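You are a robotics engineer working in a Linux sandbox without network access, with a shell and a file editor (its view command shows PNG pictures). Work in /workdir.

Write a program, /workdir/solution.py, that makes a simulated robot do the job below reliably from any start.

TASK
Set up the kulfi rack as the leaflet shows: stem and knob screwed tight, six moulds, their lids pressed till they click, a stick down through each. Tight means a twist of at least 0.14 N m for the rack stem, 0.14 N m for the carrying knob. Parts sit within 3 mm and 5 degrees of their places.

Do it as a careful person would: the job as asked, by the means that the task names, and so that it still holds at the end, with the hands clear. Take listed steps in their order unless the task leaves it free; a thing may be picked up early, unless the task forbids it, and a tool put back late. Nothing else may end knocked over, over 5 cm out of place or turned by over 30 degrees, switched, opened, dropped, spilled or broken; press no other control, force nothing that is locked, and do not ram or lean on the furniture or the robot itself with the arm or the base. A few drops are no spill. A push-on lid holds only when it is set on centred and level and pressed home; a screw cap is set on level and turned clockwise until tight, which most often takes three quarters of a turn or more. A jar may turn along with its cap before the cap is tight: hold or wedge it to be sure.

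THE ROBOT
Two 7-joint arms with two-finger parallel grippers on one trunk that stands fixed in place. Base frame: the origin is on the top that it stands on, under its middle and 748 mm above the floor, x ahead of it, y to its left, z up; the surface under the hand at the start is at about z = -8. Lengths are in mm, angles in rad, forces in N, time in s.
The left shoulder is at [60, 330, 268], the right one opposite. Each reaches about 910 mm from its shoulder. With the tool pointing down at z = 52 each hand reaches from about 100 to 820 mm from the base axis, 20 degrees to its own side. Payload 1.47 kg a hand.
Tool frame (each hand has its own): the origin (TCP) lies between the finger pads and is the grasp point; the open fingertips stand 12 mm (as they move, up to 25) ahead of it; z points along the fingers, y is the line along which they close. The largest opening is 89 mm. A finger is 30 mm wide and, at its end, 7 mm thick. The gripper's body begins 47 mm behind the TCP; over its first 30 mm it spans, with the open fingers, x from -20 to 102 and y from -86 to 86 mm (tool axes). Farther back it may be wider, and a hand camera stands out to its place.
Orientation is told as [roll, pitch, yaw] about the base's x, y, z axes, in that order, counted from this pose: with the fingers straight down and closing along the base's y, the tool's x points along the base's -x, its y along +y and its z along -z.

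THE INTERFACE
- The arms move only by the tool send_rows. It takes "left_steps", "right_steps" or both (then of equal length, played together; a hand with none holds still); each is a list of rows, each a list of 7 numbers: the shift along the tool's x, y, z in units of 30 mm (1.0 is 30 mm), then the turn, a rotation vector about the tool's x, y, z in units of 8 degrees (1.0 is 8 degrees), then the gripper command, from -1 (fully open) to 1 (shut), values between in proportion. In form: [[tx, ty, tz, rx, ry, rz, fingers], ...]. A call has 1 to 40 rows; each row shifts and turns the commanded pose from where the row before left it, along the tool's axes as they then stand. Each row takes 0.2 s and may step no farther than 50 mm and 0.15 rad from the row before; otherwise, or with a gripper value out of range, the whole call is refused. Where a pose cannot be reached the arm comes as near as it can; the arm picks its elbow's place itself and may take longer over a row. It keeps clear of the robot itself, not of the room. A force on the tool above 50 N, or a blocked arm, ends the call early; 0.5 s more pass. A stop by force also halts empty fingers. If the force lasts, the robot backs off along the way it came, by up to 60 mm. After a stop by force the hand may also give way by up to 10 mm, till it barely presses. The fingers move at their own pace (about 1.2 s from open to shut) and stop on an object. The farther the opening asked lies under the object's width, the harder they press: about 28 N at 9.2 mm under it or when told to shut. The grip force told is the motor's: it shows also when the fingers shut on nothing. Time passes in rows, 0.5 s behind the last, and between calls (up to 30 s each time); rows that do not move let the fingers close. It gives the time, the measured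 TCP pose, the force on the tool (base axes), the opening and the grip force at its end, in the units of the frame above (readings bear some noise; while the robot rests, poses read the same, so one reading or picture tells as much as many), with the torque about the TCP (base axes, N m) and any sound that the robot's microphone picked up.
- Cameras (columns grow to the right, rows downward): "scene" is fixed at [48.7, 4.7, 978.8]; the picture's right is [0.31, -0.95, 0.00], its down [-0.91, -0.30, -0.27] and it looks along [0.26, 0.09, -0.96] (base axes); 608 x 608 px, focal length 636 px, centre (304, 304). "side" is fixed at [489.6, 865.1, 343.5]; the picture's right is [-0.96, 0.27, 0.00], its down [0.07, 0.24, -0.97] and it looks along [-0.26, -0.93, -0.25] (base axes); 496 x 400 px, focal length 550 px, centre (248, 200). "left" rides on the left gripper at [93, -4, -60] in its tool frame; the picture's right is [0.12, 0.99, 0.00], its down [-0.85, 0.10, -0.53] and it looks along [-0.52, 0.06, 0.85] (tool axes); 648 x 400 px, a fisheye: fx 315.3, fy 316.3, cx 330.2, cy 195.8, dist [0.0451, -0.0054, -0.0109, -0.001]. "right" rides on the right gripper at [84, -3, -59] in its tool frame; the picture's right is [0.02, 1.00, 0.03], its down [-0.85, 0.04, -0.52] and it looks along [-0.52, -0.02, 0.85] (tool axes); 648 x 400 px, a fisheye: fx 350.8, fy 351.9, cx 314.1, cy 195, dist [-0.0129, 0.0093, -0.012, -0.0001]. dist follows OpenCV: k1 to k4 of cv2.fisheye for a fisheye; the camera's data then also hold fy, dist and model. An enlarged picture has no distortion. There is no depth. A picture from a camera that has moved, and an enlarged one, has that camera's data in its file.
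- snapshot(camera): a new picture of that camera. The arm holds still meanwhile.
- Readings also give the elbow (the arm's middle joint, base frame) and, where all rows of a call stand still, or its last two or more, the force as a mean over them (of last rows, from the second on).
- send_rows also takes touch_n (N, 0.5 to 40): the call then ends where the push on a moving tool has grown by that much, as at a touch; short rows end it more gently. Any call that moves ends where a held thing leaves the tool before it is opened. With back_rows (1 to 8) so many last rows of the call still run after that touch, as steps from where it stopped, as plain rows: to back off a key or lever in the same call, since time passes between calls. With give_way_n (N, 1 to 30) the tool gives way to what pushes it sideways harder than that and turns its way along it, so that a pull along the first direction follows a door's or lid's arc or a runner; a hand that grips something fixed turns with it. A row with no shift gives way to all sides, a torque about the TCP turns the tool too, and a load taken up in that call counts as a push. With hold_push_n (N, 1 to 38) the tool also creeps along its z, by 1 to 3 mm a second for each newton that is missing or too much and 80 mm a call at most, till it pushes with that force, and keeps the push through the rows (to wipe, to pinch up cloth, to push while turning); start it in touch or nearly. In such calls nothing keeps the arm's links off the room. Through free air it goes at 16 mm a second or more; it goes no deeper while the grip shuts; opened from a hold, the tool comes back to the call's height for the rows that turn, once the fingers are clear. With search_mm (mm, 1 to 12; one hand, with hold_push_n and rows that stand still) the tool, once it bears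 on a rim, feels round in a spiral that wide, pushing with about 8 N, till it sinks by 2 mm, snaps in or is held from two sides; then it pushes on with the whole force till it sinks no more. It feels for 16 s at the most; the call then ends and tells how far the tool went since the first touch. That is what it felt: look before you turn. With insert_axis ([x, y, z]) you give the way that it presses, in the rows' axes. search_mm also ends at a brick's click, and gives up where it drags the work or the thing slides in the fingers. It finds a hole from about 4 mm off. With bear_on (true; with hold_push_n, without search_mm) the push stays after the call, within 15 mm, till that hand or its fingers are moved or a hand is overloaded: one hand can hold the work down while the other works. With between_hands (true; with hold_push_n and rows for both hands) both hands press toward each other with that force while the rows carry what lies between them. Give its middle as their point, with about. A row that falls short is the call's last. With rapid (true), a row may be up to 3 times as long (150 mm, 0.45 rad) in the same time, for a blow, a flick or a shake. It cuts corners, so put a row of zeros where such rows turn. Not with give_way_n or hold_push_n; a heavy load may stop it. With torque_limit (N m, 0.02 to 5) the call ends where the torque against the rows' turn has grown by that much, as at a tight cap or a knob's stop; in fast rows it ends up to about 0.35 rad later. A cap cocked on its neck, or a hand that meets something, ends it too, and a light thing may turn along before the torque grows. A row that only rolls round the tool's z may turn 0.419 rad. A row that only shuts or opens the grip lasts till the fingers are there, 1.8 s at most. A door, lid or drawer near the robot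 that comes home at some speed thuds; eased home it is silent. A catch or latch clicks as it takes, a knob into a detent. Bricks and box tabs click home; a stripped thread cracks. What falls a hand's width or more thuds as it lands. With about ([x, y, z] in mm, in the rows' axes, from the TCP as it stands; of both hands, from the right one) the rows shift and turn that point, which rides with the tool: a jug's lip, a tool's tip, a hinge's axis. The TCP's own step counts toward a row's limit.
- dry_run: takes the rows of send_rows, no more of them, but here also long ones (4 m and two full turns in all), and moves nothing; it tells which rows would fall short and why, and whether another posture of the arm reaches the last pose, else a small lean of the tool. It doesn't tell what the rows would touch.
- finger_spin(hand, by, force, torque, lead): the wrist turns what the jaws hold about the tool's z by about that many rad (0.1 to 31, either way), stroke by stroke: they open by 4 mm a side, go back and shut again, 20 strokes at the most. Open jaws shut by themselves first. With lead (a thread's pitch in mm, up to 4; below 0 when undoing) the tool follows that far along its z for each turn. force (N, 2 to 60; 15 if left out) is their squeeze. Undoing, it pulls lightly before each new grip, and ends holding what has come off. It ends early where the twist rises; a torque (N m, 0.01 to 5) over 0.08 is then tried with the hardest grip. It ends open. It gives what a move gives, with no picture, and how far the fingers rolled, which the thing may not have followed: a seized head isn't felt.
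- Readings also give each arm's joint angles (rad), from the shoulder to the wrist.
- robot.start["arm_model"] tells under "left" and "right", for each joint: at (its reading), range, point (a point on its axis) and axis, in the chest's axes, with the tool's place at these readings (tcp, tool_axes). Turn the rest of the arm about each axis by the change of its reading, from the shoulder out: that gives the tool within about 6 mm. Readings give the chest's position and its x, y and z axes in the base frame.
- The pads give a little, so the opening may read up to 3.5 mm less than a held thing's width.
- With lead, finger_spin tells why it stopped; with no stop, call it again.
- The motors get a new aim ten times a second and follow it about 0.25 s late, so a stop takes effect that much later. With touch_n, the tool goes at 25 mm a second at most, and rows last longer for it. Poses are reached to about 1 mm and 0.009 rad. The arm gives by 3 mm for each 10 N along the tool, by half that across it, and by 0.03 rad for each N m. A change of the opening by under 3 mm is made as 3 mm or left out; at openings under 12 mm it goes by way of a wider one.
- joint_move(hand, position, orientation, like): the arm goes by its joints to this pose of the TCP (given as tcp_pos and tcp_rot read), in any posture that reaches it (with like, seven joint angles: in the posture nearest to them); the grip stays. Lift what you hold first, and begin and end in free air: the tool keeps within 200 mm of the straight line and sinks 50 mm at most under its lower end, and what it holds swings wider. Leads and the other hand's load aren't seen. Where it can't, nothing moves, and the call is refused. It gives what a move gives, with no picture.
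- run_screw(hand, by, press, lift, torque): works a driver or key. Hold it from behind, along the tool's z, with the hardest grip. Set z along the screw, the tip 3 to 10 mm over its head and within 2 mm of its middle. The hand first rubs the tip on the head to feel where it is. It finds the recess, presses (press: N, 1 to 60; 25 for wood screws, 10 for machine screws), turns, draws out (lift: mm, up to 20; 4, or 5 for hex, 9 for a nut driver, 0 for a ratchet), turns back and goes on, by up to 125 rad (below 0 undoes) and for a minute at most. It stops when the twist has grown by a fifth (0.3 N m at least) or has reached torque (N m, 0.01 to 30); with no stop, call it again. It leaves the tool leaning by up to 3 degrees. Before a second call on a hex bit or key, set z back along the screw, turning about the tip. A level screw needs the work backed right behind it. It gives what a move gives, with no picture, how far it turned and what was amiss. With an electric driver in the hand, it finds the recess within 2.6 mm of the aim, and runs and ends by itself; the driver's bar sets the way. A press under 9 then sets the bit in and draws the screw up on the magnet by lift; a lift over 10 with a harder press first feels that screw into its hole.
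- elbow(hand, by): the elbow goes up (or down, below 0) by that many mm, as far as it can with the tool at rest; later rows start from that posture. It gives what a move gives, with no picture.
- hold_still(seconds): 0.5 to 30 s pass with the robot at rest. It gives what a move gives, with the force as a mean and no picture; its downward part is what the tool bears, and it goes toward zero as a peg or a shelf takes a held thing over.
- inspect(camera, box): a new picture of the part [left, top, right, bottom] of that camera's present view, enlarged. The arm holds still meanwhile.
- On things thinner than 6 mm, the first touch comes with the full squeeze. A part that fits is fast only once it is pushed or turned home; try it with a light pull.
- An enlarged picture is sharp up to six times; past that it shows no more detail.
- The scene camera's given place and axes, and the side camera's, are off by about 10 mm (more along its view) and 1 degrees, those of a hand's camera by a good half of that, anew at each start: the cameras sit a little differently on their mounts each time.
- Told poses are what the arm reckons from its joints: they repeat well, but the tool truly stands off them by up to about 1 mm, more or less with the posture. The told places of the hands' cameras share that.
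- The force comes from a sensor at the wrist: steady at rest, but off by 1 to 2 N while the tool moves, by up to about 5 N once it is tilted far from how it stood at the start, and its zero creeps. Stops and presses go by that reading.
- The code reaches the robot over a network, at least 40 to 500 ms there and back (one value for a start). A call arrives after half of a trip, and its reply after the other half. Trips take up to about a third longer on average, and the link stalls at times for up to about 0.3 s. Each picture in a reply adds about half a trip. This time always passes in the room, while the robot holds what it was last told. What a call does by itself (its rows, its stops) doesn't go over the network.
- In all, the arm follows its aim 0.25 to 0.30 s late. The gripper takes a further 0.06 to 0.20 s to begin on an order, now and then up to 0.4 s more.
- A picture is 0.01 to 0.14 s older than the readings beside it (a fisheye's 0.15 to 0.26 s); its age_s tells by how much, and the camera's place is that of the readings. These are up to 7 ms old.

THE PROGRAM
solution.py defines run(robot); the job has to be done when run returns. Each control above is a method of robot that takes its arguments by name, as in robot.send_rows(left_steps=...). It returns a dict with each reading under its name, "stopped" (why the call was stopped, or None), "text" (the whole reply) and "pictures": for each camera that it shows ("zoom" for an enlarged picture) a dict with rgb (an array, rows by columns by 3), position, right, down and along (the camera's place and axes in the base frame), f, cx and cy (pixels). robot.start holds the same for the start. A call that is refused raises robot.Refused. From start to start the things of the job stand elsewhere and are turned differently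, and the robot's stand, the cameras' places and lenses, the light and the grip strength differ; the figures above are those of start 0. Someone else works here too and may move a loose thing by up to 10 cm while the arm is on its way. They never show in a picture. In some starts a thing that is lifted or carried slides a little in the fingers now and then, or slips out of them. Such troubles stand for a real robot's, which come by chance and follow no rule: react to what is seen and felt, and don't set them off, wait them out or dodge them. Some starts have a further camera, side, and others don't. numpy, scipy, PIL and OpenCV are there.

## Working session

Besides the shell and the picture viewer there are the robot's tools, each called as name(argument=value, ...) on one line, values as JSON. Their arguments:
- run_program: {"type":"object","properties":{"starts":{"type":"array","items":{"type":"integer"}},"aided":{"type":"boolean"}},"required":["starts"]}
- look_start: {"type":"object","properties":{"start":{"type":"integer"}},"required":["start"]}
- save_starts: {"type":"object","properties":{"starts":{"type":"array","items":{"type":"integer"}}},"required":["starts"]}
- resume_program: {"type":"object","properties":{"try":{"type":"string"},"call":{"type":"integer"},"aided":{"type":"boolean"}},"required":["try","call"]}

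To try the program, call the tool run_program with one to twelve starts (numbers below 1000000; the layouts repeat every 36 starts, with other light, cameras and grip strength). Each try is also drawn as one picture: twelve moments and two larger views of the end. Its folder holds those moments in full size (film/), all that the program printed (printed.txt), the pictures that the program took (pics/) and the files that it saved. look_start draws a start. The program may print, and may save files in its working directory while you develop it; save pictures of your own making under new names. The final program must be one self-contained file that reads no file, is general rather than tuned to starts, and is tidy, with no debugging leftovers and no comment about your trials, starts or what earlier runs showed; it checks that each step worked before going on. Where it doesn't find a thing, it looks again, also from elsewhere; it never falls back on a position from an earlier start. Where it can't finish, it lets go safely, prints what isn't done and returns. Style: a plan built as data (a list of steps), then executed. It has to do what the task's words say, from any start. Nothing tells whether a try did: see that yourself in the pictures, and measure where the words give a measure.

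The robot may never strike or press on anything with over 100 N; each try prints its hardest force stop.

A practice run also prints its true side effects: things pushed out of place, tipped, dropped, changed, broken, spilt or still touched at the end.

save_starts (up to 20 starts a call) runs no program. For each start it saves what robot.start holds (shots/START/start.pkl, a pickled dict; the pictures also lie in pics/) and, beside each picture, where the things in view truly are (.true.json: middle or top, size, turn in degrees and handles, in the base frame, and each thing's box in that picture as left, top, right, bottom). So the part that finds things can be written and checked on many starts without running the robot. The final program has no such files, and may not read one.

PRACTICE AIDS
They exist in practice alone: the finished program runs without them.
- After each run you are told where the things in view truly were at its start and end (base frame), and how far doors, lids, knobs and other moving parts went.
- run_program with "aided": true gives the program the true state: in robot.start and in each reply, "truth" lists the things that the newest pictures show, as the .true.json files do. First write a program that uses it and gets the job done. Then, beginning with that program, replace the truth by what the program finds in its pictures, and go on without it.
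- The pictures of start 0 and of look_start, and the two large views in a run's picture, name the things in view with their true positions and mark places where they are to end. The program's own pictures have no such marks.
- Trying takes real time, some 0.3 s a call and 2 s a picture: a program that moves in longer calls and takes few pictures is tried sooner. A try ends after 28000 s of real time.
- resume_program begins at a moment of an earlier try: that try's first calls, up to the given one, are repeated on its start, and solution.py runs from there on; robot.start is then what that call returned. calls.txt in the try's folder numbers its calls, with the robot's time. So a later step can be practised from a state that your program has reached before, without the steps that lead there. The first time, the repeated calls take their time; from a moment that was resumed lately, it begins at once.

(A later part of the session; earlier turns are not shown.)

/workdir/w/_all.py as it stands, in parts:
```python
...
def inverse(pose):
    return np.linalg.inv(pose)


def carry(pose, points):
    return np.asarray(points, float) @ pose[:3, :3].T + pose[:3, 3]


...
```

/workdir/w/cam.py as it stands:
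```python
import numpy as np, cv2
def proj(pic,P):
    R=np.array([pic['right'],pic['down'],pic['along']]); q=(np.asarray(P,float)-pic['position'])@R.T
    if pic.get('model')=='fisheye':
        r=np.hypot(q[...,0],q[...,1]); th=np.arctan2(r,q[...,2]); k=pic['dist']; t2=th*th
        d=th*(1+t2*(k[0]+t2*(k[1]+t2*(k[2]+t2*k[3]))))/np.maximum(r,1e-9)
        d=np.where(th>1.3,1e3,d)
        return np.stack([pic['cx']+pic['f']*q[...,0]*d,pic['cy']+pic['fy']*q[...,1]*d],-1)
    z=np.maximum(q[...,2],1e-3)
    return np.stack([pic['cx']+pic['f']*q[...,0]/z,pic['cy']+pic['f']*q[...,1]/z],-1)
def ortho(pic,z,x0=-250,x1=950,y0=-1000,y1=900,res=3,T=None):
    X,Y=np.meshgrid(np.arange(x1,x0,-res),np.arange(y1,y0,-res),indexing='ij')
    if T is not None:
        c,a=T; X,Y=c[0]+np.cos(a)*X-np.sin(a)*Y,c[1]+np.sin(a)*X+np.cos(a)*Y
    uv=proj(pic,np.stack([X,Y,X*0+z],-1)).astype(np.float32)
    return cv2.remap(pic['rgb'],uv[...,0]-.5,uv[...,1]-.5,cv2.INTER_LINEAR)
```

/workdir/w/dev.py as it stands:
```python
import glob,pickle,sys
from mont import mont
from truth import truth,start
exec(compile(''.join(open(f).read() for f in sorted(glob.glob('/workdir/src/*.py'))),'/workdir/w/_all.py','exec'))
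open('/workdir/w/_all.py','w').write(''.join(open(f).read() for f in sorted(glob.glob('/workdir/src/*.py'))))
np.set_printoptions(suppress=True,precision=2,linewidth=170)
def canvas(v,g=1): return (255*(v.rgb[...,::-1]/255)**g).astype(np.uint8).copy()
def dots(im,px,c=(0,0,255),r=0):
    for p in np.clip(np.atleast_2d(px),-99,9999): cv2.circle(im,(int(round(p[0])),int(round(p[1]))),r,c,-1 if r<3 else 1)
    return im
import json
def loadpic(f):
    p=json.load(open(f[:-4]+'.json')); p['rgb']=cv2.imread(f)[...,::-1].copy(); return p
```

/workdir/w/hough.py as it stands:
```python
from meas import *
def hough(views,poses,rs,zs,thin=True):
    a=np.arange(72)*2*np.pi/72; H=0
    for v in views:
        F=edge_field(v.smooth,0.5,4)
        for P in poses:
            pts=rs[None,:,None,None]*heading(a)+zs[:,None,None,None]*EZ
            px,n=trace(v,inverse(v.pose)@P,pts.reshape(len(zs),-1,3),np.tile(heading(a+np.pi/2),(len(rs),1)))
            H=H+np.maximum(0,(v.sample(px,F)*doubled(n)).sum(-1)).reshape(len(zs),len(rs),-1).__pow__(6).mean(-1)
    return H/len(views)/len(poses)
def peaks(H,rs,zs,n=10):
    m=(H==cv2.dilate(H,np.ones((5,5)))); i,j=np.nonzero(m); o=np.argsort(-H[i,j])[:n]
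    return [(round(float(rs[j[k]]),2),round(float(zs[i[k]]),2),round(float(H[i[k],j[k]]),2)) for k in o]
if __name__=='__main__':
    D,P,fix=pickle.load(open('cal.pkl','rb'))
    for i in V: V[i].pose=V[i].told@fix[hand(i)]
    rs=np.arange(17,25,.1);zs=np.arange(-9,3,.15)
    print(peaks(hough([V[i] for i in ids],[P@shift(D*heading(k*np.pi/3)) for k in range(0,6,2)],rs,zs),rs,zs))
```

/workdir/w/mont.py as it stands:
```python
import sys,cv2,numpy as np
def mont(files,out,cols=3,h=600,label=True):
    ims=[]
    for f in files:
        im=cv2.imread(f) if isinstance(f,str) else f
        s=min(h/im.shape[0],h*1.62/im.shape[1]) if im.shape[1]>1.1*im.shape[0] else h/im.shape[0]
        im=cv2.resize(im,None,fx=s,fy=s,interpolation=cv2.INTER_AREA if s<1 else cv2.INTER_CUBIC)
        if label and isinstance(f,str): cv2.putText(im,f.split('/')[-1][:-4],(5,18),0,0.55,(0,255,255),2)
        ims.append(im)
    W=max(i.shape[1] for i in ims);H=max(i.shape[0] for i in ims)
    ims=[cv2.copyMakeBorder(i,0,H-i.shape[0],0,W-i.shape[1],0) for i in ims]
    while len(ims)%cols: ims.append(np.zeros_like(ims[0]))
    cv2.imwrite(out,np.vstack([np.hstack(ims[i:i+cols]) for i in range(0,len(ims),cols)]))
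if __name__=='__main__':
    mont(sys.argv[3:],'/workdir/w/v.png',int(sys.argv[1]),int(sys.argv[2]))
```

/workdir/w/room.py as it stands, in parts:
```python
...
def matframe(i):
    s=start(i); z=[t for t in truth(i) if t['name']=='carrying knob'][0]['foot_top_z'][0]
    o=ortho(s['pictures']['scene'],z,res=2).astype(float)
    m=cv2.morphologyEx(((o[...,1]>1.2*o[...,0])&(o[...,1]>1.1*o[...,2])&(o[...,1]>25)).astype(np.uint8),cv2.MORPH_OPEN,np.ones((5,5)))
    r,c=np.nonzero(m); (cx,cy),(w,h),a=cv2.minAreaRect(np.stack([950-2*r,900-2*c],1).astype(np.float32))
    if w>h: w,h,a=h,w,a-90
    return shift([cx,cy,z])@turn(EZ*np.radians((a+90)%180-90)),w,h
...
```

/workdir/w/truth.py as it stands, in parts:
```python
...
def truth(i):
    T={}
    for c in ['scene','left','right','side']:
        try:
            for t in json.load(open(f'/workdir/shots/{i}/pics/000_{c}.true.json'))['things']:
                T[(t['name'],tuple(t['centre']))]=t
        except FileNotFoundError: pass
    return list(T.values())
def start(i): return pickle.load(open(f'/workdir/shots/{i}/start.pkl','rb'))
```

```bash
cd /workdir/w; cat meas3.py | head -30; cat > t.py <<'EOF'
from room import *
for i in list(range(36))+[36,51,54]:
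    M,w,h=matframe(i); T=truth(i); I=inverse(M)
    g=lambda n:np.array([carry(I,t['centre']) for t in T if t['name']==n])
    st=g('bamboo stick'); st=st[np.argsort(st[:,1])]; r=[t for t in T if t['name']=='mould rack'][0]
    print(i,'s %.3f'%(r['size'][0]/180),'mat %d %d'%(w,h),'rack',r['centre'][:2],g('mould rack')[0,:2].round(),'inside %d'%(g('mould rack')[0,0]+w/2),'stem',g('rack stem')[0,:2].round(),'sticks',len(st),st.mean(0)[:2].round(),'pitch %.1f'%np.polyfit(range(len(st)),st[:,1],1)[0],'ang %.1f'%np.degrees(np.polyfit(st[:,1],st[:,0],1)[0]))
print(start(0)['arm_model']['left']['range'])
EOF
python t.py
```

```text
from hough import *
D,P,fix=pickle.load(open('cal2.pkl','rb'))
for it in range(2):
    x,sh=rackfit(D,23.6*D/63.03,21.0*D/63.03,0,fix,P,0); D*=1+x[6]; P=P@nudge(x[:6]); fix=[fix[0]@nudge(x[7:]),fix[1]@nudge(x[13:])]
    print(np.array(sh),D,P[:3,3],[np.r_[f[:3,3],rotvec(f)*57.3] for f in fix])
pickle.dump((D,P,fix),open('cal3.pkl','wb'))
for i in V: V[i].pose=V[i].told@fix[hand(i)]
s=D/64; print('s',s)
def prof(tag,W,poses,r0,r1,z0,z1,n,st=.15):
    rs=np.arange(r0,r1,st);zs=np.arange(z0,z1,st*1.3); print(tag,peaks(hough(W,[sized(p,s) for p in poses],rs,zs),rs,zs,n))
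W=[V[i] for i in ids]; seats=[P@shift(D*heading(k*np.pi/3)) for k in range(0,6,2)]
prof('upper',W,seats,18,26,-9,2,5,.1); prof('lower',W,seats,14,23,-42,-28,5); prof('plate',W,[P],87,93,-45,-35,2); prof('hub',W,[P],1,14,0,24,4)
def centre(ii,c,r):
    o=circ((0,0),r,0); x,sh=fit_edges([(V[i],lambda e:o,lambda x,i=i:inverse(V[i].pose)@sized(shift(c+x[:3]),s*(1+x[3]))) for i in ii],[5,5,5,.05],5)
    print('centre',c+x[:3],r*(1+x[3]),sh); return shift(c+x[:3])
Q=centre((17,19),np.array([484,-186,100]),13); prof('stem',[V[17],V[19]],[Q],1,15,-22,14,9); prof('stemhole',[V[17],V[19]],[Q],7,13,-80,-55,4)
Q=centre((21,23),np.array([494,-267,31]),13); prof('knob',[V[21],V[23]],[Q],9,20,-35,2,9,.1)
Q=centre((25,27),np.array([195,-176,15]),22.8); prof('lid',[V[25],V[27]],[Q],17,25,-18,2,6,.1);prof('lidhole',[V[25],V[27]],[Q],1,8,-8,2,4,.1)
Q=centre((45,47),np.array([372,264,77]),22.5); prof('mould',[V[45],V[47]],[Q],17,25,-14,2,6,.1);prof('mouldfoot',[V[45],V[47]],[Q],12,19,-84,-74,3,.1)
import collections
R=collections.defaultdict(list)
for i in range(36):
    T=truth(i); k=[t for t in T if t['name']=='mould rack'][0]['size'][0]/180; z=[t for t in T if t['name']=='carrying knob'][0]['foot_top_z'][0]
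    for t in T: R[t['name']].append(np.r_[t['size'],t['foot_top_z'][0]-z]/k)
for k,v in R.items(): print(k,np.mean(v,0))
0 s 0.967 mat 355 762 rack [256.0, 92.0] [-74.  -1.] inside 103 stem [ 126. -107.] sticks 6 [121.  85.] pitch 44.1 ang 0.8
1 s 1.006 mat 357 764 rack [297.0, 25.0] [-57.  -7.] inside 121 stem [ 110. -121.] sticks 6 [124.  71.] pitch 46.0 ang 0.2
2 s 0.961 mat 335 744 rack [330.0, 68.0] [-64.   6.] inside 103 stem [115. -98.] sticks 6 [124.  89.] pitch 44.1 ang 4.1
3 s 0.950 mat 336 743 rack [254.0, -40.0] [-117.   27.] inside 51 stem [105. -92.] sticks 6 [117.  89.] pitch 44.3 ang 0.3
4 s 1.072 mat 355 738 rack [295.0, 20.0] [-71.  -4.] inside 106 stem [ 120. -122.] sticks 6 [124.  65.] pitch 49.1 ang 0.5
5 s 1.039 mat 342 786 rack [238.0, -20.0] [-131.  -40.] inside 40 stem [ 127. -162.] sticks 6 [133.  43.] pitch 48.0 ang 0.3
6 s 0.933 mat 358 791 rack [326.0, 74.0] [-75.  11.] inside 104 stem [  99. -116.] sticks 6 [110.  76.] pitch 42.2 ang 8.5
7 s 0.961 mat 335 776 rack [247.0, -113.0] [-95. -18.] inside 72 stem [ 142. -153.] sticks 6 [152.  87.] pitch 44.6 ang 2.5
8 s 1.044 mat 336 796 rack [237.0, 78.0] [-142.   35.] inside 26 stem [ 112. -125.] sticks 6 [120.  81.] pitch 48.3 ang 0.7
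9 s 0.983 mat 353 738 rack [324.0, -99.0] [-75.  -3.] inside 101 stem [ 104. -100.] sticks 6 [123.  92.] pitch 45.4 ang -0.4
10 s 0.939 mat 346 787 rack [297.0, -167.0] [-59. -26.] inside 114 stem [ 128. -147.] sticks 6 [122.  84.] pitch 43.2 ang 3.2
11 s 0.922 mat 350 751 rack [213.0, -9.0] [-136.  -19.] inside 39 stem [ 136. -135.] sticks 6 [122.  51.] pitch 41.6 ang -11.2
12 s 1.072 mat 346 748 rack [242.0, -173.0] [-103.  -13.] inside 69 stem [ 126. -167.] sticks 6 [127.  57.] pitch 49.7 ang -0.2
13 s 1.017 mat 342 792 rack [310.0, -52.0] [-113.  -14.] inside 57 stem [ 113. -155.] sticks 6 [105.  78.] pitch 46.7 ang -1.2
14 s 1.017 mat 333 778 rack [288.0, -36.0] [-56.  21.] inside 110 stem [ 134. -134.] sticks 6 [111. 104.] pitch 46.9 ang 3.1
15 s 0.989 mat 340 776 rack [198.0, 58.0] [-187.  -21.] inside -16 stem [ 141. -142.] sticks 6 [138.  65.] pitch 45.5 ang 2.5
16 s 1.017 mat 359 776 rack [230.0, 3.0] [-142.  -28.] inside 37 stem [ 116. -150.] sticks 6 [136.  83.] pitch 46.9 ang 0.6
17 s 1.028 mat 340 777 rack [324.0, -136.0] [-66. -34.] inside 104 stem [ 131. -157.] sticks 6 [123.  57.] pitch 47.1 ang -0.5
18 s 0.989 mat 333 730 rack [204.0, 94.0] [-199.   40.] inside -31 stem [120. -87.] sticks 6 [120. 133.] pitch 45.2 ang 4.9
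19 s 0.933 mat 339 770 rack [343.0, -96.0] [-58.   0.] inside 111 stem [115. -96.] sticks 6 [141.  76.] pitch 43.4 ang -0.3
20 s 0.933 mat 355 789 rack [331.0, -141.0] [-44. -21.] inside 133 stem [ 147. -142.] sticks 6 [154.  66.] pitch 43.0 ang -6.9
21 s 0.939 mat 341 753 rack [268.0, -85.0] [-66.   6.] inside 104 stem [ 102. -113.] sticks 6 [108.  62.] pitch 43.3 ang 1.5
22 s 0.961 mat 331 737 rack [307.0, 86.0] [-44.   7.] inside 121 stem [151. -93.] sticks 6 [152.  88.] pitch 44.5 ang 1.2
23 s 1.056 mat 340 755 rack [276.0, -44.0] [-59. -17.] inside 111 stem [ 143. -113.] sticks 6 [148.  94.] pitch 49.6 ang 1.3
24 s 0.950 mat 343 751 rack [274.0, 90.0] [-125.   -8.] inside 46 stem [ 114. -110.] sticks 6 [126. 101.] pitch 44.4 ang 0.7
25 s 1.022 mat 336 777 rack [295.0, -26.0] [-65.   3.] inside 103 stem [ 131. -142.] sticks 6 [126.  90.] pitch 47.2 ang -3.2
26 s 0.939 mat 350 797 rack [323.0, 48.0] [-48. -36.] inside 127 stem [ 141. -150.] sticks 6 [145.  86.] pitch 43.3 ang -1.2
27 s 0.950 mat 352 749 rack [184.0, 96.0] [-127.   -9.] inside 48 stem [  97. -139.] sticks 6 [109.  70.] pitch 42.9 ang -5.7
28 s 0.967 mat 353 776 rack [314.0, 54.0] [-56.  14.] inside 120 stem [ 132. -106.] sticks 6 [139.  90.] pitch 44.1 ang -7.0
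29 s 1.056 mat 350 774 rack [317.0, -7.0] [-70. -23.] inside 104 stem [ 133. -134.] sticks 6 [138.  69.] pitch 48.2 ang 0.8
30 s 0.978 mat 351 787 rack [306.0, -52.0] [-90.   8.] inside 85 stem [113. -84.] sticks 6 [112. 113.] pitch 44.5 ang 5.7
31 s 1.056 mat 353 768 rack [259.0, -94.0] [-46. -11.] inside 130 stem [ 148. -133.] sticks 6 [140.  80.] pitch 48.7 ang -0.3
32 s 0.944 mat 329 750 rack [226.0, 12.0] [-127.  -13.] inside 37 stem [ 138. -128.] sticks 6 [145.  91.] pitch 43.3 ang -5.9
33 s 0.978 mat 329 767 rack [298.0, 101.0] [-53. -13.] inside 111 stem [ 131. -137.] sticks 6 [146.  64.] pitch 45.1 ang 4.0
34 s 1.011 mat 339 742 rack [331.0, -14.0] [-65.  -4.] inside 104 stem [ 124. -105.] sticks 6 [136. 109.] pitch 46.5 ang -0.3
35 s 1.017 mat 344 800 rack [303.0, -36.0] [-71.  36.] inside 101 stem [130. -99.] sticks 6 [128. 103.] pitch 46.2 ang 1.8
36 s 0.967 mat 350 751 rack [256.0, 92.0] [-69.  15.] inside 106 stem [132. -89.] sticks 6 [125. 103.] pitch 44.1 ang 0.2
51 s 0.989 mat 354 795 rack [198.0, 58.0] [-199.  -18.] inside -21 stem [ 131. -133.] sticks 6 [124.  73.] pitch 45.5 ang 1.3
54 s 0.989 mat 331 734 rack [204.0, 94.0] [-176.   -0.] inside -10 stem [ 146. -119.] sticks 6 [140. 101.] pitch 45.3 ang 3.3
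[[-3.05433, 3.05433], [-2.02458, 2.05949], [-3.05433, 3.05433], [-0.05236, 3.15905], [-3.05433, 3.05433], [-1.65806, 3.10669], [-3.05433, 3.05433]]
```

```bash
cd /workdir; cat runs/014*/pics/208_left.json; echo; cat runs/014*/pics/209_zoom.json; echo; python - <<'EOF'
import pickle,numpy as np
L=pickle.load(open('runs/007_start30/log.pkl','rb'))
for i in (0,1,16,17,38,39): print(L[i][0],{k:v for k,v in L[i][1].items() if k in('along','f','cx','cy')},L[i][1]['rgb'].shape)
EOF
cd runs/014*/pics; python /workdir/w/mont.py 3 450 209_zoom.png 200_left.png 218_zoom.png
```

```text
{"position": [296.9, 253.4, 273.2], "right": [0.9922, -0.125, -0.0053], "down": [-0.096, -0.7875, 0.6088], "along": [-0.0802, -0.6035, -0.7934], "f": 315.3, "cx": 330.2, "cy": 195.8, "fy": 316.3, "dist": [0.0451, -0.0054, -0.0109, -0.001], "model": "fisheye", "age_s": 0.178}
{"position": [296.9, 253.5, 273.2], "right": [0.9922, -0.1249, -0.0054], "down": [-0.0959, -0.7875, 0.6088], "along": [-0.0802, -0.6034, -0.7934], "f": 1210.7, "cx": 375.7, "cy": 507.0, "age_s": 0.201}
rack_wide {'along': array([ 0.2464,  0.4133, -0.8766]), 'f': 345.9, 'cx': 322.9, 'cy': 197.2} (400, 648, 3)
rack {'along': array([ 0.2464,  0.4133, -0.8766]), 'f': 699.6, 'cx': 259.8, 'cy': 278.7} (648, 648, 3)
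stem_wide {'along': array([ 0.4288, -0.2134, -0.8779]), 'f': 345.9, 'cx': 322.9, 'cy': 197.2} (400, 648, 3)
stem {'along': array([ 0.4288, -0.2134, -0.8779]), 'f': 978.0, 'cx': 237.1, 'cy': 264.0} (648, 648, 3)
stick_wide {'along': array([ 0.4259,  0.1452, -0.8931]), 'f': 338.6, 'cx': 322.6, 'cy': 191.6} (400, 648, 3)
stick {'along': array([ 0.4258,  0.1452, -0.8931]), 'f': 735.5, 'cx': 346.5, 'cy': 253.8} (648, 648, 3)
```

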